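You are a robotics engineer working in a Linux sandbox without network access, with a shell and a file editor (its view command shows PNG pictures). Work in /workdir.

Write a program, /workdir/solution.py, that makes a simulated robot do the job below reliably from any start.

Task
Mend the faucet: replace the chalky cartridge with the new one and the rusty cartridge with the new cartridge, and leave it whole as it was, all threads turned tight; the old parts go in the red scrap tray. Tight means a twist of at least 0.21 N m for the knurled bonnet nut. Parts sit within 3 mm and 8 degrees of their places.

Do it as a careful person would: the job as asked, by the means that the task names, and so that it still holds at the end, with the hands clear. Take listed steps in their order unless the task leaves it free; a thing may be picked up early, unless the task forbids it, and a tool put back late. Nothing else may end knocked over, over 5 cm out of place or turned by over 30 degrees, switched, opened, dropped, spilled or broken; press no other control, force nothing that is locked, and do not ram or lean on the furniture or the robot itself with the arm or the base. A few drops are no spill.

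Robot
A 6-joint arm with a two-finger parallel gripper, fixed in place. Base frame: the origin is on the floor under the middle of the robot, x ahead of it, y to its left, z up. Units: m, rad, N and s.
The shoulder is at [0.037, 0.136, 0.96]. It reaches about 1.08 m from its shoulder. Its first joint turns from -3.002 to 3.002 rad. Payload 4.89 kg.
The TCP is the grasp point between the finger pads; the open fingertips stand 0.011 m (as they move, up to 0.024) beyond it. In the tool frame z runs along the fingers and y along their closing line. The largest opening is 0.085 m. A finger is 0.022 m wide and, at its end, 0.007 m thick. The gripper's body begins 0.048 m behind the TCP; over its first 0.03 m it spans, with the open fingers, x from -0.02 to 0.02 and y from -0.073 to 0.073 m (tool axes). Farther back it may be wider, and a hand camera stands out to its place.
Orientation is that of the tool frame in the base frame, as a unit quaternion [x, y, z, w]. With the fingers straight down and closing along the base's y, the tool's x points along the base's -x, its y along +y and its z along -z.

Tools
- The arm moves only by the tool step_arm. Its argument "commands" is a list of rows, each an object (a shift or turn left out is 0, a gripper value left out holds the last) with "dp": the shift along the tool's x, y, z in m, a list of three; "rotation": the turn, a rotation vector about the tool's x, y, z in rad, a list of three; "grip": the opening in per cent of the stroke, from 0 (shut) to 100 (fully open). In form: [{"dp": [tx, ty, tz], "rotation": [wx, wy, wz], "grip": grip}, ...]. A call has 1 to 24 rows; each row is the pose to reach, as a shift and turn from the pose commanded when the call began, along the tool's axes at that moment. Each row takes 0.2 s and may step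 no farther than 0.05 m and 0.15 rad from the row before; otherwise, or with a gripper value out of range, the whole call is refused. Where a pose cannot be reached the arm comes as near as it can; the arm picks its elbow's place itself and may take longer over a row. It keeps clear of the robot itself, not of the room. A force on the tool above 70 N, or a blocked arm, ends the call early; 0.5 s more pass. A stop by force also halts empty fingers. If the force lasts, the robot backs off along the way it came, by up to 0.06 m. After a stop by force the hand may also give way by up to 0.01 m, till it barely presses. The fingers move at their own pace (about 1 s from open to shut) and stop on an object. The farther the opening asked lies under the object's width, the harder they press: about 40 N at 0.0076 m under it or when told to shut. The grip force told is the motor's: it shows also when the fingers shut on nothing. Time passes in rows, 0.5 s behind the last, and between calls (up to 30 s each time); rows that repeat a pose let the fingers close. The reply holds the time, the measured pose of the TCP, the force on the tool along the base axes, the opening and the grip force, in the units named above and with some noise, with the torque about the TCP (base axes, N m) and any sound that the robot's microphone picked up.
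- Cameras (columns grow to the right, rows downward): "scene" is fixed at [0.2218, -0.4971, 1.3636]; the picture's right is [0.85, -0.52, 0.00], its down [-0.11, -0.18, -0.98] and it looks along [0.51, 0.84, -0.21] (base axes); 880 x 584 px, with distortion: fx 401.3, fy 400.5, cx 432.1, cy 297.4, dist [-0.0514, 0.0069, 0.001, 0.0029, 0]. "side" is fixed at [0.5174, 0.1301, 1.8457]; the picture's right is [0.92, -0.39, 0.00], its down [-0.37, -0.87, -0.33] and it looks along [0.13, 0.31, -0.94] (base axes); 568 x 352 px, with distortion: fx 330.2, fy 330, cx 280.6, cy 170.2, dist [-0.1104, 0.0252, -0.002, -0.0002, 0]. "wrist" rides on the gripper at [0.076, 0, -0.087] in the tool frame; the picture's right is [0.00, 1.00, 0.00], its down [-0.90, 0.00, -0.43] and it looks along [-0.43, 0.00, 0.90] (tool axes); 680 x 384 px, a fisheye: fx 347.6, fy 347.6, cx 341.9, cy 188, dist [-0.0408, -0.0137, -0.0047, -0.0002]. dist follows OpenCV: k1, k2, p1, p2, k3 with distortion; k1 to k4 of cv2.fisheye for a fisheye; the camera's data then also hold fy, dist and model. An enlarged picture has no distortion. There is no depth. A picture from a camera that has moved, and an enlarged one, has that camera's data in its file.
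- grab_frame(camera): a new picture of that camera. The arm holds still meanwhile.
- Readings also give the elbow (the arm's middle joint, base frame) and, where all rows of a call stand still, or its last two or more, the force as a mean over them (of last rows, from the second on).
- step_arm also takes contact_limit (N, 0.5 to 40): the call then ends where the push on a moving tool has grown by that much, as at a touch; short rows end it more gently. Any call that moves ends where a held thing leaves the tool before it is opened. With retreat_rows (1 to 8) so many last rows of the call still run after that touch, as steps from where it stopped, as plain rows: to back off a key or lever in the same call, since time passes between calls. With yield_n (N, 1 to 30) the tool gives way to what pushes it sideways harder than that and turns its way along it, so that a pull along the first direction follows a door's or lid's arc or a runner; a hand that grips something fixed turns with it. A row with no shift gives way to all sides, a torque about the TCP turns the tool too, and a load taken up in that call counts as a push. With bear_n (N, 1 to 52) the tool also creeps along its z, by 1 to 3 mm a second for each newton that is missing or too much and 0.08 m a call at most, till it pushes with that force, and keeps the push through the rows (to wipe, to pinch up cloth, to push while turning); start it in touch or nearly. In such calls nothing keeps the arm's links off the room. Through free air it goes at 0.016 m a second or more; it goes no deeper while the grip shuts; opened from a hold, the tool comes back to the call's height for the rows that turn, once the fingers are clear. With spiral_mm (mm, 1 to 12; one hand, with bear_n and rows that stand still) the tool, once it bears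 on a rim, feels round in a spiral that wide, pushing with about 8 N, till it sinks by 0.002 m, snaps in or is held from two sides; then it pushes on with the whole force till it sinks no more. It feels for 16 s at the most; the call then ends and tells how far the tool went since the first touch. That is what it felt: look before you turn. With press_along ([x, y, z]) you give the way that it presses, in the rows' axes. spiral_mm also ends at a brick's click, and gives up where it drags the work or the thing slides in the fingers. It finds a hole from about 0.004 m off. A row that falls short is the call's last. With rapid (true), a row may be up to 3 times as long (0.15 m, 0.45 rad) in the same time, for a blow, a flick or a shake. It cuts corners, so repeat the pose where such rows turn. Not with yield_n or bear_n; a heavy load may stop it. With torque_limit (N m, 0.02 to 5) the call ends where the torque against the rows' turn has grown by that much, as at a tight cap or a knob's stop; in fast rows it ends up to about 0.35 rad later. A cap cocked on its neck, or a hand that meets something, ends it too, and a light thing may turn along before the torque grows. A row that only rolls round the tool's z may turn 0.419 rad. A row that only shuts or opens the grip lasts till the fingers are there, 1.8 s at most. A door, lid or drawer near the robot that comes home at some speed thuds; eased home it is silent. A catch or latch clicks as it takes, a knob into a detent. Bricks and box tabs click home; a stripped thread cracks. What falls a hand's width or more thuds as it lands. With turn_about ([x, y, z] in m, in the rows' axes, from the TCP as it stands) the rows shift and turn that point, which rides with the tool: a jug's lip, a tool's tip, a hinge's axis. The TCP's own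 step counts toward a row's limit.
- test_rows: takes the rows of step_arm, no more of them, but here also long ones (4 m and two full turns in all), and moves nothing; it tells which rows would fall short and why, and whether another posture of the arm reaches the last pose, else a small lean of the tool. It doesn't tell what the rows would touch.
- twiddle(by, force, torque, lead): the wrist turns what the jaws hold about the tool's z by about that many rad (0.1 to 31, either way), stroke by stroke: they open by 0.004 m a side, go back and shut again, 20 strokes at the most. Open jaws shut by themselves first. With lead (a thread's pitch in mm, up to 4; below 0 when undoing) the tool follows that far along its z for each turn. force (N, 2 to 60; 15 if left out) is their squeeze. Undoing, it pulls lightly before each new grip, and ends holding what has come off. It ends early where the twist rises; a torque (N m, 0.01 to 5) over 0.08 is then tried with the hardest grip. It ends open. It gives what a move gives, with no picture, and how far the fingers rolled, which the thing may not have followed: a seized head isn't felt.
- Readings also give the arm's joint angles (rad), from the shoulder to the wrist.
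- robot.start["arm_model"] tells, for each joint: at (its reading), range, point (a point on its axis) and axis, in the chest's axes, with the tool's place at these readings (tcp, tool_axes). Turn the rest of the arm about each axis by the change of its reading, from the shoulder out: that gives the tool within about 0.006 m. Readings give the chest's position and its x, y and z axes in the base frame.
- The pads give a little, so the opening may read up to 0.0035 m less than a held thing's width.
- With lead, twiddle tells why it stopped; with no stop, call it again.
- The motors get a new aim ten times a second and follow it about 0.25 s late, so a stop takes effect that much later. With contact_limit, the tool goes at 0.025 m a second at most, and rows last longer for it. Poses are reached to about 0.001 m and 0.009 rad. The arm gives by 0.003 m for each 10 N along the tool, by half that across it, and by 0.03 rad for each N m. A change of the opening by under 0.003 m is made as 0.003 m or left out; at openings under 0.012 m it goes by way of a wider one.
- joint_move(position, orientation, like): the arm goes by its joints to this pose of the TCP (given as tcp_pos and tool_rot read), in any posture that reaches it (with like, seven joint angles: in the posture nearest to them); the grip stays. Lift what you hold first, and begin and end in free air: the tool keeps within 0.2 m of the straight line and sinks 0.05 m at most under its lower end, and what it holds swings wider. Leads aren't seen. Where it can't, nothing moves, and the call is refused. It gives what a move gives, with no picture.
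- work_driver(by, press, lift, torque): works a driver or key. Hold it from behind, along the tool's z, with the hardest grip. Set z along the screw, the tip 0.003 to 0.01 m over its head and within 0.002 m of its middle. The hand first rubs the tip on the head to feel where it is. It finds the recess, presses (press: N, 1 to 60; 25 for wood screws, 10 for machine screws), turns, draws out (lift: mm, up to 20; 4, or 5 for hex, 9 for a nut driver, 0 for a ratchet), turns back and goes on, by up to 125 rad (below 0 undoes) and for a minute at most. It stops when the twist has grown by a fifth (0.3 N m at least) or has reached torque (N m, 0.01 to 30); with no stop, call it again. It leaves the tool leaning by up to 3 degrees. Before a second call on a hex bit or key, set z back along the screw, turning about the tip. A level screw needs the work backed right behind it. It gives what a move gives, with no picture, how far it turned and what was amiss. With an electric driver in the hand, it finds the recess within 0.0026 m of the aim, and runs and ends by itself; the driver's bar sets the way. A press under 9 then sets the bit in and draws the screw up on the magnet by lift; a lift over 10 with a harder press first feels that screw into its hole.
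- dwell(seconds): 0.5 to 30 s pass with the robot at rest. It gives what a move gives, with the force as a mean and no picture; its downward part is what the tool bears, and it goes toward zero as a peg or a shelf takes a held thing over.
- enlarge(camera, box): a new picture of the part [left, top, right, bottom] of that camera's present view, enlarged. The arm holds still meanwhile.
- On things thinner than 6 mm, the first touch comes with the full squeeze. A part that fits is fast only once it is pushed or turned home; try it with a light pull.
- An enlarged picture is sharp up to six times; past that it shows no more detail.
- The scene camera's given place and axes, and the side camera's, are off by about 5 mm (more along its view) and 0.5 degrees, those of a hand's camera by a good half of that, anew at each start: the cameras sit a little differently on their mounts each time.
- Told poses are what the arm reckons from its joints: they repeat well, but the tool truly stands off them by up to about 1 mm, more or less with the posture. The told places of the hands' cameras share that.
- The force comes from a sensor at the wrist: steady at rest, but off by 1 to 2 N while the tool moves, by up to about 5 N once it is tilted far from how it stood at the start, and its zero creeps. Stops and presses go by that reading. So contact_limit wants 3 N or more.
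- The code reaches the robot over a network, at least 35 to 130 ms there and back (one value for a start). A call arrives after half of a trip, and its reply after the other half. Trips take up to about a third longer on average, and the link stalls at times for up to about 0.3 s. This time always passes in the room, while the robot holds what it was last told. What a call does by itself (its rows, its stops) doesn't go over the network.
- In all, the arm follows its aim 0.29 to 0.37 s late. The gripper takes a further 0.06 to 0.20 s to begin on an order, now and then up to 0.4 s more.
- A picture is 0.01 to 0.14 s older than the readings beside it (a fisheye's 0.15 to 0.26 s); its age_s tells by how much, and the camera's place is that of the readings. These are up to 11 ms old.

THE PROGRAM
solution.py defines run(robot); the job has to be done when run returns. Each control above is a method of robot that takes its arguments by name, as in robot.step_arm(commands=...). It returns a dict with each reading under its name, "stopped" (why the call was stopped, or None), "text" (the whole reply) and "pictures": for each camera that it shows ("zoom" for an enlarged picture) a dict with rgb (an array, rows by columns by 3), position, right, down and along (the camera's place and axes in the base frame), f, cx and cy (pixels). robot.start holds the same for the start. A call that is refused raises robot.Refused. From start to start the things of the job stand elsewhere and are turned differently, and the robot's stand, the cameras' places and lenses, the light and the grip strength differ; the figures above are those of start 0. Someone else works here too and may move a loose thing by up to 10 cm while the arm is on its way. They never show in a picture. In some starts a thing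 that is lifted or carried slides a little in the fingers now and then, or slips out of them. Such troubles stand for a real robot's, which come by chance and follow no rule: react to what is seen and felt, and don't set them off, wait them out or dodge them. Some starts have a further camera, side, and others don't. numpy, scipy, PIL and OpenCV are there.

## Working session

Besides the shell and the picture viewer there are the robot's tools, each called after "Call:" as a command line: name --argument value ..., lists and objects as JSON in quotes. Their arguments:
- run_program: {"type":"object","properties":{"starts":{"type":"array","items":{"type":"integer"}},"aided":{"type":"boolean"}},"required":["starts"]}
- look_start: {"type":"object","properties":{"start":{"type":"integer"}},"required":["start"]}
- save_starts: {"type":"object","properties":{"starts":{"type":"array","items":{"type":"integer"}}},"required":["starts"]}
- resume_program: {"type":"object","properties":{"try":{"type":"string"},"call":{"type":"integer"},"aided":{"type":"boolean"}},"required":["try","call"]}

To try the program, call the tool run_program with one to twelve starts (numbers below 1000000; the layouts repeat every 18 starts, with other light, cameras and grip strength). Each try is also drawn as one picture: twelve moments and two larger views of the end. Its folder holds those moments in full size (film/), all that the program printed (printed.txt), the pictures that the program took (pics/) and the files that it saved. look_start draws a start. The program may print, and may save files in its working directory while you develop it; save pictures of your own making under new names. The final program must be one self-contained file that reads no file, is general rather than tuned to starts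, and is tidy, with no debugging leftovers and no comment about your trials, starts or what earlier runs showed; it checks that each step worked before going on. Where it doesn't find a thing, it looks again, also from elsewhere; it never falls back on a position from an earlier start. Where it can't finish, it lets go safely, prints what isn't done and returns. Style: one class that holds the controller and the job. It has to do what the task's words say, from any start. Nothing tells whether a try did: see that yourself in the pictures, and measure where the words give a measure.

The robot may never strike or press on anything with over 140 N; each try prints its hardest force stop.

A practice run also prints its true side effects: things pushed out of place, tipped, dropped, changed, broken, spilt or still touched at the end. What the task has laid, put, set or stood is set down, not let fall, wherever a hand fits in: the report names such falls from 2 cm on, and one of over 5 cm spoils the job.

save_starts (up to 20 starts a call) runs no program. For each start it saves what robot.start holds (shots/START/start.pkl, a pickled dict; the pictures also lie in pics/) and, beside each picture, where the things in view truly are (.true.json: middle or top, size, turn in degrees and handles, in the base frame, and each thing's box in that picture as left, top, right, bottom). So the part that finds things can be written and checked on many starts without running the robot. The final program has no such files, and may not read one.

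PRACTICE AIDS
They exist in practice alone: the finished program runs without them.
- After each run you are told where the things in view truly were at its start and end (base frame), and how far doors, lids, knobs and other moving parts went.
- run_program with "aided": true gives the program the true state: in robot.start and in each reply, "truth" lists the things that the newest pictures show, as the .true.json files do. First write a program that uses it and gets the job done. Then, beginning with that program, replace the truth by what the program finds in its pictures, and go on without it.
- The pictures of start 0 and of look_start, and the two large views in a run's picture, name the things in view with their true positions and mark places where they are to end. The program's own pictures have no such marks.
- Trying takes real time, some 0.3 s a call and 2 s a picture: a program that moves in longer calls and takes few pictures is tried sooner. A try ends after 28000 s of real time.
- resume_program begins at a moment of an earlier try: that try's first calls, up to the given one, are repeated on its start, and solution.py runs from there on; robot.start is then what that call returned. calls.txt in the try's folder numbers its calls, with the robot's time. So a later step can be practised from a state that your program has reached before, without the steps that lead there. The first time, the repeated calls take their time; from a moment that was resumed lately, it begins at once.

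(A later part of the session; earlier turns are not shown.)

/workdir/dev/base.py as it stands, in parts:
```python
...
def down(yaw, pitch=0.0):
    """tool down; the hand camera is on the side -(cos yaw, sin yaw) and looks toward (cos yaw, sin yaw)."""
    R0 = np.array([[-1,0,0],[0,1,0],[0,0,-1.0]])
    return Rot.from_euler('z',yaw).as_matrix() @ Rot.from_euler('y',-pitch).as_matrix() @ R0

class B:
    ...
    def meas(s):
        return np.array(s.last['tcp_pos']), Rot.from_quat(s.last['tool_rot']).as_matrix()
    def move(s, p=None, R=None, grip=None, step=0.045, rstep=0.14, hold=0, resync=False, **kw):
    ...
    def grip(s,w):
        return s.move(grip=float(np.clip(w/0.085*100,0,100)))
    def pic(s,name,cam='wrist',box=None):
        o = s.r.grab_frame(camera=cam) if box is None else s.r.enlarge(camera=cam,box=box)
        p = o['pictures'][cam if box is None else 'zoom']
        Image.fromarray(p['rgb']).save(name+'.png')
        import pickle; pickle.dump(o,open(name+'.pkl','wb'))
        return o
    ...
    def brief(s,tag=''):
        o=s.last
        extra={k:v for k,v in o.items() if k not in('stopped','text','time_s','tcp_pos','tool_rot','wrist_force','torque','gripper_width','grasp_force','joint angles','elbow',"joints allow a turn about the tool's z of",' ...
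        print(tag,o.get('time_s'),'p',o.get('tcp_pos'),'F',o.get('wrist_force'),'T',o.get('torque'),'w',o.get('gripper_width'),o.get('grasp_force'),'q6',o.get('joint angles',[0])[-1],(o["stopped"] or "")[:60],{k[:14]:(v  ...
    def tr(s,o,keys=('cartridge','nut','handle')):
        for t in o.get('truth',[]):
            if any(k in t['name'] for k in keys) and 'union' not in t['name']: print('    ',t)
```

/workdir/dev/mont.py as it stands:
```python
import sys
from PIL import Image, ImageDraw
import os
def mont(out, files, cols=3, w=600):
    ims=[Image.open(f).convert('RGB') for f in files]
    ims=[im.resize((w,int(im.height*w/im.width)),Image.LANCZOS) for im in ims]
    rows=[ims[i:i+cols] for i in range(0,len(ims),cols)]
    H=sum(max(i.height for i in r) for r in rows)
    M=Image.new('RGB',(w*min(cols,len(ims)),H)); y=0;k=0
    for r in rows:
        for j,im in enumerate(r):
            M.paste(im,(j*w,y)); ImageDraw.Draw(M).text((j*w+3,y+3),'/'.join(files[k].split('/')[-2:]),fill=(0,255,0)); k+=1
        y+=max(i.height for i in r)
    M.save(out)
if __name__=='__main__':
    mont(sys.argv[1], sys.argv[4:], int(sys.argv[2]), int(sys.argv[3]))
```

```bash
cd /workdir/runs/009_start1; cat printed.txt | grep -v "0.274" | cut -c1-200
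```

```text
nut 380.3 p [0.537, 0.3869, 0.8435] F [-2.0, 0.6, -0.5] T [-0.13, -0.1, 0.0] w 0.0329 40.0 q6 -0.293 stopped in row 1: the force on the tool passed its limit at  {'mean force': [-1.21, -1.2, 11.96]}
     {'name': 'knurled bonnet nut', 'centre': [0.539, 0.388, 0.915], 'size': [0.033, 0.033, 0.017], 'yaw': -41.0, 'tilt': 0, 'foot_top_z': [0.906, 0.924]}
over 388.9 p [0.5766, 0.4223, 0.888] F [0.3, 1.0, -0.3] T [-0.14, 0.06, 0.01] w 0.0329 41.1 q6 -1.765  
push 389.9 p [0.5766, 0.4225, 0.8866] F [0.2, 1.0, -0.4] T [-0.15, 0.04, 0.01] w 0.0329 40.8 q6 -1.765  
push 390.8 p [0.5769, 0.4226, 0.8856] F [0.8, 0.8, -0.2] T [-0.11, 0.12, 0.01] w 0.0329 40.8 q6 -1.765  
push 391.8 p [0.5766, 0.4224, 0.8843] F [0.2, 1.0, -0.4] T [-0.15, 0.04, 0.02] w 0.0329 40.7 q6 -1.765  
push 392.8 p [0.5767, 0.4225, 0.8832] F [0.4, 0.5, -0.3] T [-0.08, 0.06, 0.01] w 0.0329 41.0 q6 -1.765  
push 393.8 p [0.5767, 0.4225, 0.8832] F [0.5, 0.6, -0.2] T [-0.08, 0.07, 0.01] w 0.0329 40.7 q6 -1.765  
push 394.8 p [0.5768, 0.4224, 0.882] F [0.4, 0.7, -0.4] T [-0.1, 0.06, 0.02] w 0.0329 40.8 q6 -1.765  
push 395.7 p [0.5767, 0.4224, 0.881] F [0.4, 0.6, -0.3] T [-0.08, 0.06, 0.01] w 0.0329 41.4 q6 -1.765  
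push 396.7 p [0.5767, 0.4225, 0.8802] F [0.1, 0.5, 0.3] T [-0.1, 0.08, 0.02] w 0.0329 40.7 q6 -1.765  
push 397.7 p [0.5765, 0.4224, 0.8798] F [-0.9, 0.1, 1.7] T [-0.1, 0.06, 0.02] w 0.0329 40.9 q6 -1.765  
push 398.7 p [0.5762, 0.4224, 0.8779] F [0.5, 0.6, -0.3] T [-0.1, 0.08, 0.02] w 0.0329 40.6 q6 -1.765  
push 399.7 p [0.5763, 0.4225, 0.8766] F [0.3, 1.0, 0.0] T [-0.14, 0.05, 0.01] w 0.0329 41.0 q6 -1.765  
push 400.6 p [0.5763, 0.4223, 0.8753] F [-0.1, 0.8, -0.1] T [-0.16, 0.09, 0.01] w 0.0329 41.0 q6 -1.765  
push 401.6 p [0.5758, 0.4223, 0.8739] F [-1.1, 0.5, -1.4] T [-0.17, 0.09, 0.01] w 0.0329 40.3 q6 -1.765  
push 402.6 p [0.5758, 0.4223, 0.8739] F [-3.1, -1.1, 0.3] T [-0.17, 0.09, 0.01] w 0.0329 40.7 q6 -1.765  
push 403.6 p [0.5758, 0.4223, 0.8739] F [-3.6, -1.2, 2.4] T [-0.19, 0.1, 0.01] w 0.0329 41.1 q6 -1.765  
push 404.6 p [0.5758, 0.4223, 0.8739] F [-3.8, -1.4, 4.3] T [-0.21, 0.17, 0.01] w 0.0329 40.9 q6 -1.765  
push 405.6 p [0.5758, 0.4223, 0.8739] F [-4.5, -1.9, 6.4] T [-0.18, 0.14, 0.0] w 0.0329 40.9 q6 -1.765  
     {'name': 'knurled bonnet nut', 'centre': [0.575, 0.423, 0.859], 'size': [0.033, 0.033, 0.017], 'yaw': 45.0, 'tilt': 0, 'foot_top_z': [0.851, 0.868]}
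turn 406.9 p [0.5756, 0.4223, 0.8738] F [-5.2, -1.8, 6.7] T [-0.2, 0.09, 0.04] w 0.0329 40.6 q6 -1.372  
turn 407.9 p [0.5754, 0.4223, 0.8737] F [-5.0, -1.6, 6.3] T [-0.18, 0.13, 0.04] w 0.0329 40.9 q6 -0.965  
turn 408.9 p [0.5753, 0.4223, 0.8737] F [-5.4, -1.8, 6.0] T [-0.12, 0.09, 0.04] w 0.0329 40.7 q6 -0.565  
turn 409.9 p [0.5751, 0.4224, 0.8736] F [-6.1, 1.1, 6.1] T [-0.18, 0.18, 0.04] w 0.0329 41.4 q6 -0.169  
turn 410.9 p [0.575, 0.4226, 0.8735] F [-6.1, 0.8, 6.6] T [-0.11, 0.15, 0.05] w 0.0329 40.8 q6 0.23  
turn 411.8 p [0.5748, 0.423, 0.8733] F [-6.0, 1.0, 6.5] T [-0.14, 0.17, 0.04] w 0.0329 40.7 q6 0.634  
turn 412.8 p [0.5749, 0.4232, 0.8732] F [-5.0, 1.9, 5.8] T [-0.27, 0.42, 0.04] w 0.0329 40.2 q6 1.037  
turn 413.8 p [0.5751, 0.4234, 0.8731] F [-5.3, 1.1, 6.3] T [-0.3, 0.43, 0.04] w 0.0329 40.7 q6 1.433  
     {'name': 'knurled bonnet nut', 'centre': [0.575, 0.423, 0.859], 'size': [0.033, 0.033, 0.017], 'yaw': -137.0, 'tilt': 0, 'foot_top_z': [0.85, 0.867]}
regrip 423.5 p [0.5763, 0.4227, 0.8731] F [0.2, 2.1, -0.1] T [-0.1, 0.06, 0.0] w 0.0329 41.0 q6 -2.768  {'mean force': [0.31, 1.55, -0.18]}
turn 425.3 p [0.5763, 0.4223, 0.873] F [0.4, 0.7, -0.5] T [-0.14, 0.06, 0.04] w 0.0329 40.7 q6 -2.269  
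turn 427.1 p [0.576, 0.422, 0.8729] F [-2.9, -1.2, 0.1] T [-0.12, 0.02, 0.04] w 0.0329 40.8 q6 -1.766  
turn 429.1 p [0.5756, 0.422, 0.8727] F [-2.6, -1.1, -0.1] T [-0.11, 0.08, 0.04] w 0.0329 41.1 q6 -1.26  
turn 430.9 p [0.5752, 0.4221, 0.8726] F [-2.8, -0.6, -0.1] T [-0.2, 0.2, 0.04] w 0.0329 41.1 q6 -0.763  
turn 432.7 p [0.575, 0.4221, 0.8725] F [-6.9, -0.4, 0.7] T [-0.2, 0.24, 0.04] w 0.0329 40.8 q6 -0.265  
turn 434.7 p [0.5748, 0.4225, 0.8724] F [-6.4, -0.5, 0.4] T [-0.23, 0.34, 0.04] w 0.0329 41.0 q6 0.236  
turn 436.4 p [0.5748, 0.4228, 0.8723] F [-4.4, 1.7, -0.4] T [-0.3, 0.22, 0.03] w 0.0329 40.7 q6 0.735  
turn 438.2 p [0.5751, 0.4232, 0.8722] F [-5.7, 3.5, -0.1] T [-0.28, 0.3, 0.04] w 0.0329 40.3 q6 1.239  
turn 440.2 p [0.5755, 0.4237, 0.8722] F [-5.4, 2.8, 0.0] T [-0.06, 0.35, 0.03] w 0.0329 40.6 q6 1.735  
turn 442.0 p [0.5759, 0.4237, 0.8721] F [-0.7, 2.8, 0.4] T [0.0, 0.44, 0.03] w 0.0329 40.5 q6 2.236  
     {'name': 'knurled bonnet nut', 'centre': [0.575, 0.423, 0.857], 'size': [0.033, 0.033, 0.017], 'yaw': -64.0, 'tilt': 0, 'foot_top_z': [0.849, 0.866]}
regrip 451.4 p [0.5761, 0.4227, 0.8722] F [-0.1, 2.7, 0.1] T [-0.05, 0.02, 0.02] w 0.0329 41.3 q6 -2.763  {'mean force': [0.05, 2.04, -0.13]}
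turn 453.4 p [0.5761, 0.4224, 0.8721] F [0.5, 0.7, -0.1] T [-0.13, 0.1, 0.04] w 0.0329 41.2 q6 -2.265  
turn 455.1 p [0.5759, 0.4221, 0.872] F [-2.4, -1.2, -0.2] T [-0.21, 0.17, 0.04] w 0.0329 40.6 q6 -1.761  
turn 457.2 p [0.5758, 0.4219, 0.8721] F [-2.4, -0.9, 0.1] T [-0.24, 0.22, 0.04] w 0.0329 41.0 q6 -1.262  
turn 459.0 p [0.5754, 0.4219, 0.8719] F [-2.5, -2.0, -0.1] T [-0.17, 0.35, 0.04] w 0.0329 40.9 q6 -0.763  
turn 460.8 p [0.5752, 0.4222, 0.8717] F [-4.8, -3.4, 0.4] T [-0.25, 0.38, 0.03] w 0.0329 41.2 q6 -0.265  
turn 462.6 p [0.5749, 0.4226, 0.8716] F [-5.9, -1.5, 0.5] T [-0.03, 0.42, 0.02] w 0.0329 40.8 q6 0.234  
turn 464.3 p [0.5748, 0.4228, 0.8715] F [-3.5, 0.4, 0.1] T [-0.1, 0.06, 0.03] w 0.0329 40.8 q6 0.738  
turn 466.3 p [0.575, 0.4232, 0.8713] F [-4.0, 0.5, 0.0] T [-0.09, 0.0, 0.03] w 0.0329 40.9 q6 1.239  
turn 468.1 p [0.5752, 0.4237, 0.8715] F [-3.9, 0.6, -0.3] T [-0.14, -0.01, 0.04] w 0.0329 41.0 q6 1.738  
turn 469.9 p [0.5756, 0.4237, 0.8714] F [-2.0, 2.5, -0.3] T [-0.09, -0.05, 0.03] w 0.0329 40.8 q6 2.243  
     {'name': 'knurled bonnet nut', 'centre': [0.576, 0.423, 0.856], 'size': [0.033, 0.033, 0.017], 'yaw': 9.0, 'tilt': 0, 'foot_top_z': [0.848, 0.865]}
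regrip 479.4 p [0.5764, 0.4228, 0.8716] F [0.3, 2.2, 0.0] T [-0.11, 0.05, 0.0] w 0.0333 40.9 q6 -2.763  {'mean force': [0.36, 1.69, -0.05]}
turn 481.3 p [0.5764, 0.4224, 0.8714] F [0.3, 0.7, -0.6] T [-0.14, 0.05, 0.03] w 0.0333 40.6 q6 -2.265  
turn 483.1 p [0.5761, 0.4221, 0.8713] F [-2.6, -1.1, -0.2] T [-0.13, 0.04, 0.03] w 0.0333 41.2 q6 -1.765  
turn 485.1 p [0.5757, 0.4219, 0.8713] F [-3.5, -1.4, 0.6] T [-0.17, 0.09, 0.03] w 0.0333 41.2 q6 -1.264  
turn 486.9 p [0.5753, 0.422, 0.8712] F [-2.2, -0.8, 0.3] T [-0.22, 0.33, 0.04] w 0.0333 40.4 q6 -0.764  
turn 488.7 p [0.575, 0.4221, 0.8709] F [-5.5, -3.2, 0.8] T [-0.18, 0.25, 0.03] w 0.0333 41.2 q6 -0.264  
turn 490.4 p [0.5748, 0.4224, 0.8707] F [-5.8, -1.1, 0.7] T [0.0, 0.41, 0.03] w 0.0333 40.8 q6 0.236  
turn 492.2 p [0.5747, 0.4227, 0.8707] F [-3.3, 1.0, -0.1] T [-0.18, 0.17, 0.03] w 0.0333 40.6 q6 0.735  
turn 494.3 p [0.575, 0.4231, 0.8706] F [-5.4, 2.4, 0.2] T [0.1, 0.11, 0.03] w 0.0333 41.0 q6 1.239  
turn 496.1 p [0.5754, 0.4237, 0.8706] F [-5.8, 2.1, 0.0] T [0.11, 0.05, 0.03] w 0.0333 41.0 q6 1.737  
turn 497.9 p [0.5758, 0.4237, 0.8705] F [-1.5, 2.3, 0.0] T [-0.11, -0.01, 0.03] w 0.0333 40.7 q6 2.236  
     {'name': 'knurled bonnet nut', 'centre': [0.576, 0.423, 0.855], 'size': [0.033, 0.033, 0.017], 'yaw': 84.0, 'tilt': 0, 'foot_top_z': [0.846, 0.863]}
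regrip 507.1 p [0.5767, 0.4226, 0.8709] F [0.3, 3.1, 0.0] T [-0.07, 0.08, 0.02] w 0.0333 40.0 q6 -2.768  {'mean force': [0.27, 1.8, 0.23]}
turn 509.1 p [0.5766, 0.4221, 0.8707] F [-0.6, 0.6, -0.1] T [-0.15, -0.02, 0.03] w 0.0333 40.6 q6 -2.264  
turn 510.9 p [0.5762, 0.4219, 0.8704] F [-0.4, 0.7, -0.1] T [-0.12, 0.08, 0.04] w 0.0333 39.9 q6 -1.766  
turn 512.9 p [0.5757, 0.4217, 0.8703] F [-3.5, -1.2, 0.2] T [-0.09, -0.03, 0.04] w 0.0333 40.6 q6 -1.265  
turn 514.6 p [0.5753, 0.4218, 0.8703] F [-5.5, -2.9, 0.5] T [-0.09, 0.04, 0.04] w 0.0333 41.0 q6 -0.763  
turn 516.4 p [0.5749, 0.4221, 0.8701] F [-4.9, -1.9, 0.7] T [-0.26, 0.25, 0.03] w 0.0333 40.4 q6 -0.264  
turn 518.2 p [0.5745, 0.4225, 0.8701] F [-5.7, -0.3, 0.7] T [-0.2, 0.25, 0.03] w 0.0333 40.5 q6 0.236  
turn 520.0 p [0.5744, 0.423, 0.87] F [-5.6, -0.1, 1.1] T [-0.24, 0.23, 0.03] w 0.0333 40.8 q6 0.731  
turn 521.8 p [0.5748, 0.4234, 0.8697] F [-4.6, 3.3, -0.1] T [-0.09, 0.01, 0.03] w 0.0333 40.1 q6 1.232  
turn 523.6 p [0.5753, 0.4237, 0.8696] F [-4.5, 3.1, -0.1] T [0.06, 0.13, 0.04] w 0.0333 40.9 q6 1.733  
turn 525.3 p [0.5758, 0.4239, 0.8696] F [-2.3, 5.1, 0.0] T [-0.15, -0.02, 0.04] w 0.0333 40.8 q6 2.232  
     {'name': 'knurled bonnet nut', 'centre': [0.576, 0.423, 0.854], 'size': [0.033, 0.033, 0.017], 'yaw': 157.0, 'tilt': 0, 'foot_top_z': [0.845, 0.862]}
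regrip 535.3 p [0.5762, 0.4228, 0.8701] F [0.1, 1.6, 0.0] T [-0.15, 0.01, -0.01] w 0.0333 41.3 q6 -2.763  {'mean force': [0.19, 1.21, -0.11]}
turn 537.3 p [0.5761, 0.4224, 0.87] F [0.6, 0.6, -0.2] T [-0.24, 0.04, 0.01] w 0.0333 41.0 q6 -2.264  
turn 539.2 p [0.5761, 0.422, 0.87] F [-2.2, -1.2, 0.5] T [-0.13, 0.04, 0.03] w 0.0333 40.4 q6 -1.759  
turn 541.2 p [0.5757, 0.4218, 0.8699] F [-2.2, -0.5, -0.5] T [-0.25, 0.22, 0.04] w 0.0333 41.3 q6 -1.264  
turn 543.0 p [0.5754, 0.4218, 0.8696] F [-1.9, -0.6, 0.2] T [-0.29, 0.33, 0.03] w 0.0333 41.0 q6 -0.764  
turn 544.7 p [0.575, 0.422, 0.8695] F [-4.8, -3.2, 0.6] T [-0.21, 0.28, 0.03] w 0.0333 40.9 q6 -0.26  
turn 546.5 p [0.5748, 0.4224, 0.8695] F [-6.0, -1.3, 0.3] T [0.02, 0.31, 0.03] w 0.0333 39.9 q6 0.241  
turn 548.3 p [0.5748, 0.4229, 0.8694] F [-3.1, 2.3, 0.4] T [-0.36, 0.25, 0.02] w 0.0333 40.8 q6 0.735  
turn 550.1 p [0.575, 0.4236, 0.8695] F [-4.1, 3.5, 0.0] T [-0.26, 0.26, 0.06] w 0.0333 41.1 q6 1.236  
turn 551.5 p [0.5755, 0.4233, 0.8695] F [-0.9, -1.8, 1.4] T [0.03, -0.13, -0.21] w 0.0333 40.3 q6 1.415 stopped in row 4: the torque grew by the amount asked; the c 
     {'name': 'knurled bonnet nut', 'centre': [0.576, 0.423, 0.853], 'size': [0.033, 0.033, 0.017], 'yaw': -80.0, 'tilt': 0, 'foot_top_z': [0.844, 0.861]}
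```

```bash
cd /workdir; tail -4 runs/009_start1/calls.txt; cat dev/base.py > solution.py; cat >> solution.py <<'EOF'

def run(robot):
    b=B(robot)
    p,R=b.meas()
    out=[]
    for i in range(1,45):
        o=robot.step_arm(commands=[{'rotation':[0,0,0.02]},{'rotation':[0,0,0.02]}])
        out.append((o['joint angles'][-1],o['torque'][2],o.get('heard','')))
        if o['stopped'] or o.get('heard'): print(o['stopped']); break
    print(out)
    b.tr(robot.grab_frame(camera='wrist'),('bonnet',))
EOF
```

```text
302 548.3 s step_arm
303 550.1 s step_arm
304 551.5 s step_arm
305 551.6 s enlarge
```

Call:
resume_program --try "009_start1" --call 303 --aided true

```text
start 1: the program ran to its end; ended at 602 s after 45 calls; force stops 1, the hardest at 70 N; side effects: fc nut hot is still touched; picture: runs/010_start1/film.png
truly, at the start (base frame, m): demonstration faucet middle [0.645, 0.348, 0.849], turned -47.0 degrees; new cartridge middle [0.394, 0.665, 0.772], turned 48.0 degrees; new cartridge middle [0.449, 0.571, 0.804], turned -147.0 degrees; hot handle middle [0.575, 0.422, 0.86], turned -47.0 degrees; cold handle middle [0.715, 0.274, 0.86], turned -47.0 degrees; scrap top [0.865, 0.172, 0.764], turned -52.0 degrees; plywood cartridge holder middle [0.492, 0.585, 0.772], turned -41.0 degrees
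truly, at the end (base frame, m): demonstration faucet middle [0.646, 0.349, 0.849], turned -47.0 degrees; new cartridge middle [0.394, 0.665, 0.772], turned 48.0 degrees; new cartridge middle [0.576, 0.423, 0.856], turned -146.0 degrees; knurled bonnet nut middle [0.576, 0.423, 0.853], turned -91.0 degrees; hot handle middle [0.671, 0.51, 0.795], turned -47.0 degrees; knurled bonnet nut middle [0.715, 0.274, 0.853], turned -47.0 degrees; cold handle middle [0.81, 0.363, 0.795], turned -47.0 degrees; chalky cartridge middle [0.865, 0.172, 0.796], turned -47.0 degrees; rusty cartridge middle [0.715, 0.275, 0.856], turned -47.0 degrees; scrap top [0.865, 0.172, 0.764], turned -52.0 degrees; plywood cartridge holder middle [0.492, 0.585, 0.772], turned -41.0 degrees; outlet tailpiece middle [0.752, 0.579, 0.791], turned -159.0 degrees; outlet union nut middle [0.746, 0.596, 0.791], turned 21.0 degrees; clear check valve middle [0.724, 0.653, 0.791], turned 21.0 degrees; inlet union nut middle [0.702, 0.71, 0.791], turned -159.0 degrees; inlet tailpiece middle [0.695, 0.727, 0.791], turned 21.0 degrees
[(1.262, 0.06, ''), (1.281, 0.06, ''), (1.299, 0.06, ''), (1.314, 0.09, ''), (1.337, 0.13, ''), (1.354, 0.08, ''), (1.375, 0.17, ''), (1.391, 0.14, ''), (1.415, 0.18, ''), (1.431, 0.28, ''), (1.456, 0.26, ''), (1.468, 0.26, ''), (1.489, 0.24, ''), (1.511, 0.31, ''), (1.531, 0.31, ''), (1.552, 0.35, ''), (1.569, 0.33, ''), (1.588, 0.33, ''), (1.607, 0.36, ''), (1.625, 0.34, ''), (1.646, 0.31, ''), (1.665, 0.36, ''), (1.691, 0.37, ''), (1.712, 0.3, ''), (1.726, 0.36, ''), (1.745, 0.35, ''), (1.765, 0.31, ''), (1.789, 0.33, ''), (1.806, 0.33, ''), (1.826, 0.3, ''), (1.85, 0.4, ''), (1.868, 0.36, ''), (1.888, 0.41, ''), (1.908, 0.45, ''), (1.927, 0.39, ''), (1.944, 0.43, ''), (1.967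, 0.38, ''), (1.983, 0.38, ''), (2.004, 0.42, ''), (2.026, 0.4, ''), (2.047, 0.37, ''), (2.063, 0.34, ''), (2.093, 0.35, ''), (2.11, 0.31, '')]
     {'name': 'knurled bonnet nut', 'centre': [0.576, 0.423, 0.853], 'size': [0.033, 0.033, 0.017], 'yaw': -91.0, 'tilt': 0, 'foot_top_z': [0.844, 0.861]}
     {'name': 'knurled bonnet nut', 'centre': [0.715, 0.274, 0.853], 'size': [0.033, 0.033, 0.017], 'yaw': -47.0, 'tilt': 0, 'foot_top_z': [0.845, 0.862]}
```

```bash
cd /workdir; cat dev/base.py > solution.py; cat >> solution.py <<'EOF'

def run(robot):
    b=B(robot)
    yaw=np.radians(43)
    u=np.array([np.cos(yaw),np.sin(yaw),0]); v=np.array([np.sin(yaw),-np.cos(yaw),0])
    H=np.array([0.5758,0.4229,0])
    Z=lambda z: np.array([0,0,z])
    b.grip(0.06); b.move(b.p+Z(0.08)); b.p,b.R=b.meas()
    b.move(H+Z(0.96),down(yaw))
    P=np.array([0.6709,0.5099,0])
    b.move(P+Z(0.96)); b.move(P+Z(0.85)); b.move(P+Z(0.823),step=0.005); b.grip(0); b.brief('grip')
    b.move(P+Z(0.96)); b.pic('hheld'); b.pic('hheldz','wrist',[250,170,434,384])
    b.move(H+Z(0.96)); b.move(H+Z(0.91),step=0.004,contact_limit=5); b.brief('over')
    out=[]
    for i in range(1,24):
        o=b.move(H+Z(0.91-0.002*i)); out.append((round(b.p[2],4),o['tcp_pos'][2],o['wrist_force'],o.get('heard','')))
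        if o['wrist_force'][2]>30 or o['stopped']: break
    print(out)
    b.tr(b.pic('on'),('hot',))
    b.move(H+Z(o['tcp_pos'][2])); b.grip(0.06); b.move(H+Z(0.94)); b.grip(0)
    b.move(H+Z(0.925),step=0.003)
    o=b.move(hold=9,bear_n=30); b.brief('bear'); print(o['text'][-300:])
    b.move(H+Z(0.96)); b.p,b.R=b.meas(); b.move(H+Z(0.96),down(yaw),grip=100)
    b.tr(b.pic('on2'),('hot',))
    # side views
    b.move(H+Z(0.95)-0.05*u,down(yaw,np.radians(55)))
    b.move(H+Z(0.885)-0.05*u)
    b.pic('hside'); b.pic('hsidez','wrist',[250,90,434,274])
    b.move(H+Z(1.0)-0.05*u); N=np.array([0.394,0.665,0])
    y2=np.radians(48)
    b.move(N+Z(1.0),down(y2)); b.move(N+Z(0.82)+0.07*np.array([np.cos(y2),np.sin(y2),0]))
    b.pic('cside'); b.pic('csidez','wrist',[240,0,440,110])
EOF
```

```text
(no output)
```

Call:
resume_program --try "010_start1" --call 347 --aided true

```text
start 1: the program ran to its end; ended at 670 s after 54 calls; force stops 0; side effects: none; picture: runs/011_start1/film.png
truly, at the start (base frame, m): demonstration faucet middle [0.645, 0.348, 0.849], turned -47.0 degrees; new cartridge middle [0.394, 0.665, 0.772], turned 48.0 degrees; new cartridge middle [0.449, 0.571, 0.804], turned -147.0 degrees; hot handle middle [0.575, 0.422, 0.86], turned -47.0 degrees; cold handle middle [0.715, 0.274, 0.86], turned -47.0 degrees; scrap top [0.865, 0.172, 0.764], turned -52.0 degrees; plywood cartridge holder middle [0.492, 0.585, 0.772], turned -41.0 degrees
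truly, at the end (base frame, m): demonstration faucet middle [0.646, 0.349, 0.849], turned -47.0 degrees; new cartridge middle [0.394, 0.665, 0.772], turned 48.0 degrees; hot handle middle [0.576, 0.423, 0.86], turned -47.0 degrees; knurled bonnet nut middle [0.715, 0.274, 0.853], turned -47.0 degrees; cold handle middle [0.81, 0.363, 0.795], turned -47.0 degrees; chalky cartridge middle [0.865, 0.172, 0.796], turned -47.0 degrees; rusty cartridge middle [0.715, 0.275, 0.856], turned -47.0 degrees; scrap top [0.865, 0.172, 0.764], turned -52.0 degrees; plywood cartridge holder middle [0.492, 0.585, 0.772], turned -41.0 degrees; inlet tailpiece middle [0.695, 0.727, 0.791], turned 21.0 degrees; inlet union nut middle [0.702, 0.71, 0.791], turned -159.0 degrees; clear check valve middle [0.724, 0.653, 0.791], turned 21.0 degrees; outlet union nut middle [0.746, 0.596, 0.791], turned 21.0 degrees; outlet tailpiece middle [0.752, 0.579, 0.791], turned -159.0 degrees
grip 616.6 p [0.6712, 0.5094, 0.8236] F [0.0, 1.4, 0.5] T [-0.19, 0.0, 0.0] w 0.0435 39.4 q6 -0.222  {'mean force': [0.04, 1.42, 0.5]}
over 623.7 p [0.576, 0.4225, 0.9102] F [-0.1, 1.3, -0.5] T [-0.18, -0.01, 0.0] w 0.0435 40.0 q6 -0.264  
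[(np.float64(0.908), 0.9078, [0.2, 1.3, -0.5], ''), (np.float64(0.906), 0.9056, [0.3, 1.4, -0.2], ''), (np.float64(0.904), 0.9041, [0.3, 1.4, 0.0], ''), (np.float64(0.902), 0.9016, [-0.3, 1.4, -0.1], ''), (np.float64(0.9), 0.9002, [-0.4, 1.5, -0.2], ''), (np.float64(0.898), 0.898, [0.1, 1.5, -0.5], ''), (np.float64(0.896), 0.8959, [0.1, 1.3, -0.3], ''), (np.float64(0.894), 0.8937, [-0.3, 1.5, 0.0], ''), (np.float64(0.892), 0.8926, [-0.3, 1.4, 0.0], ''), (np.float64(0.89), 0.8899, [-0.3, 1.1, -0.2], ''), (np.float64(0.888), 0.8886, [-0.6, 1.0, 1.8], ''), (np.float64(0.886), 0.8886, [-0.7, 1.0, 4.7], ''), (np.float64(0.884), 0.8885, [-1.1, 0.8, 9.0], ''), (np.float64(0.882), 0.8885, [-2.1, 0.2, 13.1], ''), (np.float64(0.88), 0.8884, [-2.9, -0.3, 17.0], ''), (np.float64(0.878), 0.8883, [-3.6, -1.2, 21.4], ''), (np.float64(0.876), 0.8871, [-4.7, -1.6, 22.1], 'snap'), (np.float64(0.874), 0.8862, [-7.3, -2.8, 26.2], ''), (np.float64(0.872), 0.8848, [-6.3, 0.4, 27.4], ''), (np.float64(0.87), 0.8831, [-6.9, 0.3, 28.1], ''), (np.float64(0.868), 0.8813, [-7.4, -0.1, 28.6], ''), (np.float64(0.866), 0.8802, [-5.1, 1.3, 29.3], ''), (np.float64(0.864), 0.8784, [-4.8, 2.1, 29.9], '')]
     {'name': 'hot handle', 'centre': [0.576, 0.423, 0.86], 'size': [0.044, 0.044, 0.071], 'yaw': -47.0, 'tilt': 0, 'foot_top_z': [0.824, 0.895]}
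bear 656.8 p [0.5765, 0.4226, 0.9187] F [-5.8, -1.2, 30.4] T [-0.41, 0.24, -0.02] w 0.0 31.2 q6 -0.265  {'mean force': [-4.46, -0.49, 23.49]}
ngles: [0.483, 0.497, 0.0, 1.532, 2.032, 1.571, -0.265]
elbow: [0.236, 0.1, 1.3339]
joints allow a turn about the tool's z of: [3.316, -2.793]
chest position: [-0.0006, -0.0005, 0.9602]
chest axes: [[1.0, 0.0, 0.0007], [0.0, 1.0, 0.0005], [-0.0007, -0.0005, 1.0]]
stops so far: 2, the hardest at 70 N
     {'name': 'hot handle', 'centre': [0.576, 0.423, 0.86], 'size': [0.044, 0.044, 0.071], 'yaw': -47.0, 'tilt': 0, 'foot_top_z': [0.824, 0.895]}
```

```bash
cd /workdir/runs/011_start1; python3 ../../dev/mont.py ../../pics/m.png 3 600 hheldz.png hsidez.png csidez.png
```

```text
(no output)
```

View /workdir/pics/m.png

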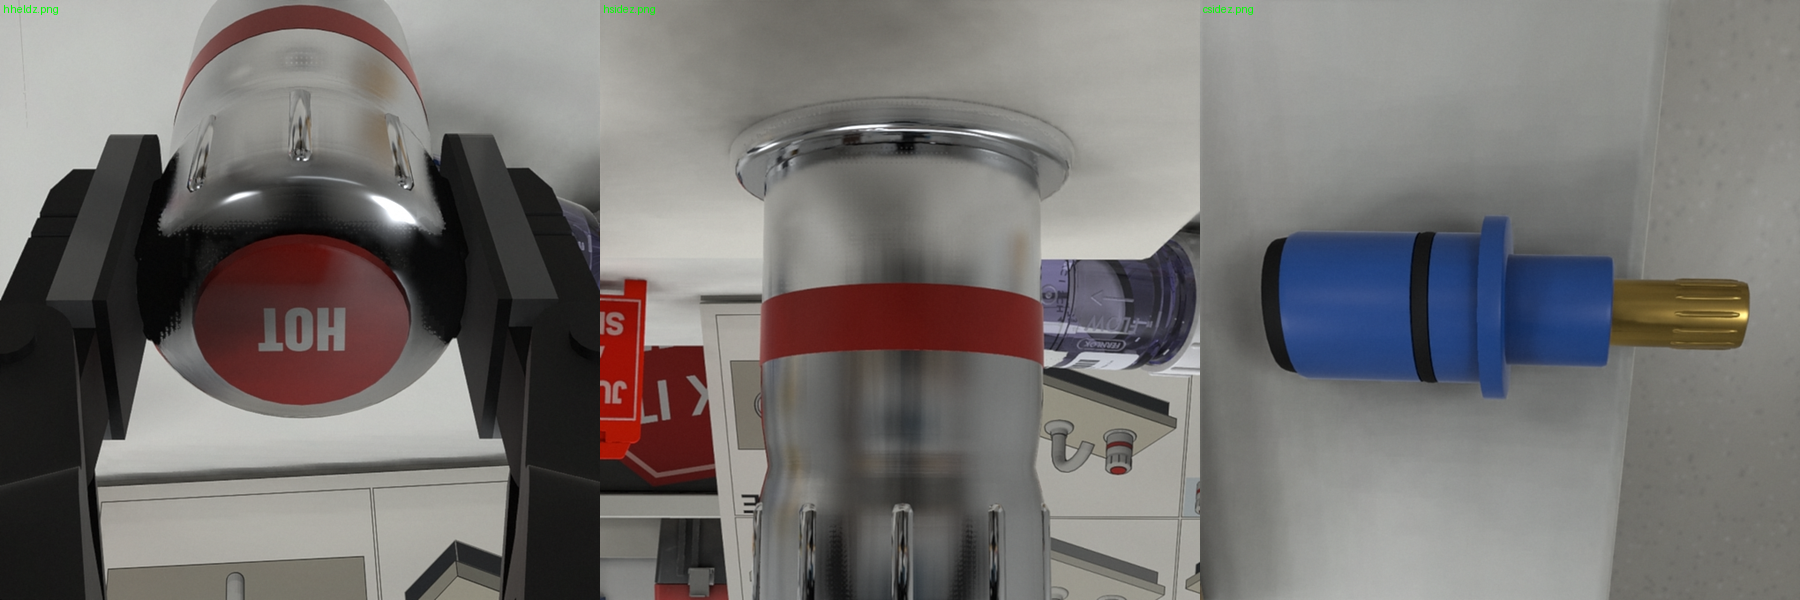

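```bash
cd /workdir
cat > dev/core.py <<'EOF'
import numpy as np, cv2, pickle
from types import SimpleNamespace as Record
from scipy.spatial.transform import Rotation
UP = np.array([0.0, 0.0, 1.0])
def unit(v): return v / np.linalg.norm(v)
def flat(a): return np.array([np.cos(a), np.sin(a), 0.0])
def facing(heading, lean=0.0):
    return Rotation.from_euler('ZY', [heading, -lean]).as_matrix() @ np.diag([-1.0, 1.0, -1.0])
class Core:
    def __init__(self, robot):
        self.robot = robot
        self.read(robot.start)
        self.aim = self.tcp, self.tool
    def read(self, reply):
        self.reply = reply
        self.tcp = np.array(reply['tcp_pos']); self.tool = Rotation.from_quat(reply['tool_rot']).as_matrix()
    def posture(self, p, z):
        w = p - 0.242 * z
        turn = np.arctan2(w[1], w[0]) - np.arcsin(0.124 / np.hypot(w[0], w[1]))
        n = flat(turn + np.pi / 2); e = unit(np.cross(n, z))
        w1 = w + 0.1 * e - 0.124 * n
        return e, np.linalg.norm(w1 - 0.06 * flat(turn) - 0.96 * UP)
    def roll(self, p, R):
        e, _ = self.posture(p, R[:, 2])
        return np.arctan2(np.cross(e, R[:, 0]) @ R[:, 2], e @ R[:, 0])
    def ok(self, p, R):
        return self.posture(p, R[:, 2])[1] < 0.812 and abs(self.roll(p, R)) < 2.95
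    def move(self, p, R, grip=None):
        p0, R0 = self.aim
        a0, a1 = self.roll(p0, R0), self.roll(p, R)
        n = int(max(np.linalg.norm(p - p0) / 0.035, (abs(a1 - a0) + np.arccos(np.clip(R0[:, 2] @ R[:, 2], -1, 1)) + np.linalg.norm(p - p0) * 2) / 0.13)) + 1
        poses = []
        for t in np.arange(1, n + 1) / n:
            q = p0 + t * (p - p0); z = unit(R0[:, 2] * (1 - t) + R[:, 2] * t)
            e, _ = self.posture(q, z); a = a0 + t * (a1 - a0)
            x = e * np.cos(a) + np.cross(z, e) * np.sin(a)
            poses.append((q, np.column_stack([x, np.cross(z, x), z])))
        poses += poses[-1:] * 2
        while poses:
            part, poses = poses[:24], poses[24:]
            p0, R0 = self.aim
            rows = [dict(dp=(R0.T @ (q - p0)).tolist(), rotation=Rotation.from_matrix(R0.T @ Q).as_rotvec().tolist()) for q, Q in part]
            self.read(self.robot.step_arm(commands=rows))
            self.aim = part[-1]
            if self.reply['stopped']:
                print('STOP', self.reply['stopped']); self.aim = self.tcp, self.tool; return
EOF
cat dev/core.py > solution.py; cat >> solution.py <<'EOF'

def run(robot):
    c = Core(robot); data = []; T = {}
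    def shot(tag, target=None, radius=0.05):
        if target is None:
            o = robot.grab_frame(camera='wrist'); pic = o['pictures']['wrist']
        else:
            w = robot.start['pictures']['wrist']
            q = c.tool.T @ (target - c.tcp) - [0.076, 0, -0.087]
            v = np.array([q[1], q @ [-0.902, 0, -0.431], q @ [-0.431, 0, 0.902]])
            th = np.arccos(unit(v)[2]); uv = np.array([w['cx'], w['cy']]) + w['f'] * th * v[:2] / np.hypot(*v[:2])
            h = max(57, w['f'] * radius / np.linalg.norm(v))
            H, W = w['rgb'].shape[:2]
            box = [int(max(0, uv[0] - h)), int(max(0, uv[1] - h)), int(min(W, uv[0] + h)), int(min(H, uv[1] + h))]
            o = robot.enlarge(camera='wrist', box=box); pic = o['pictures']['zoom']
        for t in o['truth']: T[(t['name'], tuple(np.round(t.get('centre', t.get('top')), 2)))] = t
        data.append(dict(tag=tag, pic=pic, tcp=c.tcp, tool=c.tool, width=c.reply['gripper_width'], target=target, truth=o['truth'], q=c.reply['joint angles']))
    az = np.arctan2(c.tcp[1], c.tcp[0])
    for d in (0, 0.7, -0.7):
        c.move(0.62 * flat(az + d) + 1.2 * UP, facing(az + d, -0.25)); shot('survey')
    for t in robot.start['truth']: T[(t['name'], tuple(np.round(t.get('centre', t.get('top')), 2)))] = t
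    get = lambda n: [t for k, t in T.items() if k[0] == n]
    hot, cold = (np.array(get(n)[0]['centre']) + 0.035 * UP for n in ('hot handle', 'cold handle'))
    v = unit(cold - hot); h0 = np.arctan2(v[1], v[0]) + np.pi / 2; u = flat(h0); mid = (hot + cold) / 2
    for a, b in ((-0.28, -0.05), (-0.05, 0.02), (0.2, 0.0)):
        p = mid + a * v + b * u; p[2] = 1.08
        c.move(p, facing(h0, -0.2)); shot('map')
    for name, cap in (('cold', cold), ('hot', hot)):
        az = np.arctan2(cap[1], cap[0])
        views = [(0, 0, 0.08), (2.2, 0, 0.08)] if name == 'cold' else [(2.3, 0, 0.08), (0.8, 0, 0.17), (-0.8, 0, 0.08), (-2.3, 0, 0.08), (0, -0.4, 0.1), (0, 0.4, 0.1), (0, 0, 0.06)]
        for dh, lean, dist in views:
            R = facing(az + dh, lean); p = cap - dist * R[:, 2]
            if not c.ok(p, R): print('skip', name, dh, lean); continue
            c.move(p, R); shot(name, cap - 0.02 * UP, 0.045)
    c.move(c.tcp + 0.05 * UP, c.tool)
    for t in get('new cartridge'):
        m = np.array(t['centre']); az = np.arctan2(m[1], m[0])
        for dh, dist in ((-0.8, 0.16), (0.8, 0.09)):
            for lean in (0, 0.1, 0.2, 0.3):
                R = Rotation.from_rotvec(-lean * flat(az + np.pi / 2)).as_matrix() @ facing(az + dh); p = m - dist * R[:, 2]
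                if c.ok(p, R): break
            c.move(p, R); shot('new', m, 0.05)
        c.move(m + 0.16 * UP - 0.05 * flat(az), facing(az))
    pickle.dump(dict(data=data, truth=list(T.values())), open('data.pkl', 'wb'))
    print(len(data), [round(c.roll(d['tcp'], d['tool']) - d['q'][-1], 3) for d in data][:12])
EOF
```

```text
(no output)
```

Call:
run_program --starts '[0,5]' --aided true

```text
start 0: the program ran to its end; ended at 78 s after 43 calls; force stops 0; side effects: none; picture: runs/012_start0/film.png
truly, at the start (base frame, m): demonstration faucet middle [0.655, 0.356, 0.849], turned -64.0 degrees; new cartridge middle [0.394, 0.588, 0.804], turned 143.0 degrees; new cartridge middle [0.437, 0.688, 0.772], turned 40.0 degrees; hot handle middle [0.611, 0.448, 0.86], turned -64.0 degrees; cold handle middle [0.7, 0.264, 0.86], turned -64.0 degrees; scrap top [0.902, 0.146, 0.764], turned -73.0 degrees
truly, at the end (base frame, m): demonstration faucet middle [0.655, 0.356, 0.849], turned -64.0 degrees; new cartridge middle [0.394, 0.588, 0.804], turned 143.0 degrees; new cartridge middle [0.437, 0.688, 0.772], turned 40.0 degrees; hot handle middle [0.611, 0.448, 0.86], turned -64.0 degrees; cold handle middle [0.7, 0.264, 0.86], turned -64.0 degrees; scrap top [0.902, 0.146, 0.764], turned -73.0 degrees; plywood cartridge holder middle [0.469, 0.561, 0.772], turned -47.0 degrees; inlet tailpiece middle [0.696, 0.727, 0.791], turned 21.0 degrees; inlet union nut middle [0.702, 0.71, 0.791], turned -159.0 degrees; clear check valve middle [0.724, 0.653, 0.791], turned 21.0 degrees; outlet union nut middle [0.746, 0.596, 0.791], turned 21.0 degrees; outlet tailpiece middle [0.753, 0.578, 0.791], turned -159.0 degrees
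truly, parts that move: desk sign back leaf turns from -20 (shut) to 0 (open) degrees: 0 at the start, 0 to 0 on the way, 0 at the end; kit box lid flap turns from 90 (shut) to 0 (open) degrees: -0 at the start, -0 to -0 on the way, -0 at the end
19 [np.float64(-0.003), np.float64(-0.059), np.float64(0.059), np.float64(-0.037), np.float64(-0.019), np.float64(0.004), np.float64(-0.004), np.float64(-0.002), np.float64(-0.028), np.float64(-0.025), np.float64(-0.024), np.float64(-0.024)]

start 5: the program ran to its end; ended at 75 s after 42 calls; force stops 0; side effects: none; picture: runs/012_start5/film.png
truly, at the start (base frame, m): demonstration faucet middle [0.663, 0.341, 0.849], turned -27.0 degrees; new cartridge middle [0.575, 0.544, 0.772], turned 126.0 degrees; new cartridge middle [0.483, 0.681, 0.772], turned 24.0 degrees; hot handle middle [0.572, 0.387, 0.86], turned -27.0 degrees; cold handle middle [0.754, 0.295, 0.86], turned -27.0 degrees; scrap top [0.857, 0.12, 0.764], turned -39.0 degrees; plywood cartridge holder middle [0.453, 0.571, 0.772], turned -56.0 degrees
truly, at the end (base frame, m): demonstration faucet middle [0.663, 0.341, 0.849], turned -27.0 degrees; new cartridge middle [0.575, 0.544, 0.772], turned 126.0 degrees; new cartridge middle [0.483, 0.681, 0.772], turned 24.0 degrees; hot handle middle [0.572, 0.387, 0.86], turned -27.0 degrees; cold handle middle [0.754, 0.295, 0.86], turned -27.0 degrees; scrap top [0.857, 0.12, 0.764], turned -39.0 degrees; plywood cartridge holder middle [0.453, 0.571, 0.772], turned -56.0 degrees; inlet tailpiece middle [0.696, 0.727, 0.791], turned 21.0 degrees; inlet union nut middle [0.702, 0.71, 0.791], turned -159.0 degrees; clear check valve middle [0.724, 0.653, 0.791], turned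 21.0 degrees; outlet union nut middle [0.746, 0.596, 0.791], turned 21.0 degrees; outlet tailpiece middle [0.753, 0.578, 0.791], turned -159.0 degrees
truly, parts that move: desk sign back leaf turns from -20 (shut) to 0 (open) degrees: 0 at the start, 0 to 0 on the way, 0 at the end
19 [np.float64(-0.058), np.float64(-0.07), np.float64(-0.006), np.float64(-0.047), np.float64(-0.02), np.float64(-0.002), np.float64(-0.006), np.float64(-0.005), np.float64(-0.027), np.float64(-0.026), np.float64(-0.025), np.float64(-0.026)]
```

```bash
cd /workdir; python3 - <<'EOF'
import pickle,numpy as np,sys
sys.path.insert(0,'dev')
from core import *
np.set_printoptions(precision=4,suppress=True,linewidth=200)
D=pickle.load(open('runs/012_start0/data.pkl','rb'))['data']
m=pickle.load(open('shots/0/start.pkl','rb'))['arm_model']
def fk(q):
    p=np.array(m['tcp']);R=np.array(m['tool_axes']).T
    for i in range(6,-1,-1):
        if i==2: continue
        Q=Rotation.from_rotvec(np.array(m['axis'][i])*(q[i]-m['at'][i])).as_matrix()
        p=Q@(p-m['point'][i])+m['point'][i];R=Q@R
    return p+[0,0,.96],R
for d in D[:10]:
    p,R=fk(d['q'])
    print(d['tag'],d['q'],(p-d['tcp'])*1000,Rotation.from_matrix(R.T@d['tool']).as_rotvec(), 'cam',d['tool'].T@(d['pic']['position']-d['tcp']),d['tool'].T@d['pic']['along'])
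from PIL import Image
fs=[]
for s in (0,5):
  D=pickle.load(open(f'runs/012_start{s}/data.pkl','rb'))['data']
  for i in (0,3,4):
    Image.fromarray(D[i]['pic']['rgb']).save(f'/tmp/{s}_{i}.png'); fs.append(f'/tmp/{s}_{i}.png')
from mont import mont
mont('pics/m.png',fs,3,560)
EOF
```

```text
survey [0.227, 0.319, 0.0, 1.005, 1.077, 1.613, -0.173] [-0.0563 -0.4811  0.2835] [-0.0008  0.0008  0.0013] cam [ 0.0767 -0.0001 -0.0876] [-0.4308 -0.      0.9024]
survey [0.981, 0.403, 0.0, 0.887, 1.044, 1.6, -0.12] [ 0.0481 -0.3996  0.1728] [-0.001   0.0007 -0.0016] cam [ 0.0769  0.0005 -0.0878] [-0.4308 -0.0011  0.9025]
survey [-0.539, 0.314, 0.0, 1.014, 1.084, 1.63, -0.237] [-0.0499 -0.3767 -0.4586] [ 0.0016 -0.0018 -0.0013] cam [ 0.0765 -0.0005 -0.0877] [-0.4295  0.0008  0.9031]
map [0.733, 0.689, 0.0, 0.756, 1.251, 1.511, 0.281] [ 0.2001 -0.4327  0.8801] [-0.0004  0.0018  0.0001] cam [ 0.077  -0.0002 -0.0876] [-0.4306 -0.0002  0.9025]
map [0.421, 0.682, 0.0, 0.766, 1.248, 1.578, -0.026] [-0.6138  0.5263  0.177 ] [-0.0005  0.0015 -0.0003] cam [ 0.0769  0.     -0.0876] [-0.4316  0.0002  0.9021]
map [0.086, 0.634, 0.0, 0.853, 1.299, 1.642, -0.354] [ 0.0772  0.5374 -0.7379] [ 0.0008  0.0008 -0.0012] cam [ 0.077  -0.0002 -0.0877] [-0.4318 -0.0001  0.9019]
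cold [0.195, 0.504, 0.0, 1.365, 1.866, 1.569, -0.161] [ 0.5975 -0.7546 -0.3359] [-0.002  -0.0014 -0.0019] cam [ 0.0761 -0.0002 -0.0877] [-0.4296 -0.0016  0.9031]
cold [0.197, 0.503, 0.0, 1.367, 1.869, 1.571, -2.367] [-0.1558 -0.1656 -0.5067] [ 0.0003 -0.0013  0.0002] cam [ 0.0763  0.0001 -0.0877] [-0.4295 -0.0011  0.903 ]
hot [0.492, 0.543, 0.0, 1.304, 1.85, 1.569, -2.44] [ 0.2474 -0.0373 -0.1513] [ 0.0009  0.0005 -0.0033] cam [ 0.0762  0.0002 -0.0878] [-0.431  -0.0001  0.9023]
hot [0.492, 0.504, 0.0, 1.131, 1.637, 1.569, -0.941] [ 0.0767 -0.0691 -0.2237] [-0.0007 -0.0002 -0.0005] cam [ 0.0765  0.0004 -0.0875] [-0.4306 -0.0008  0.9025]
```

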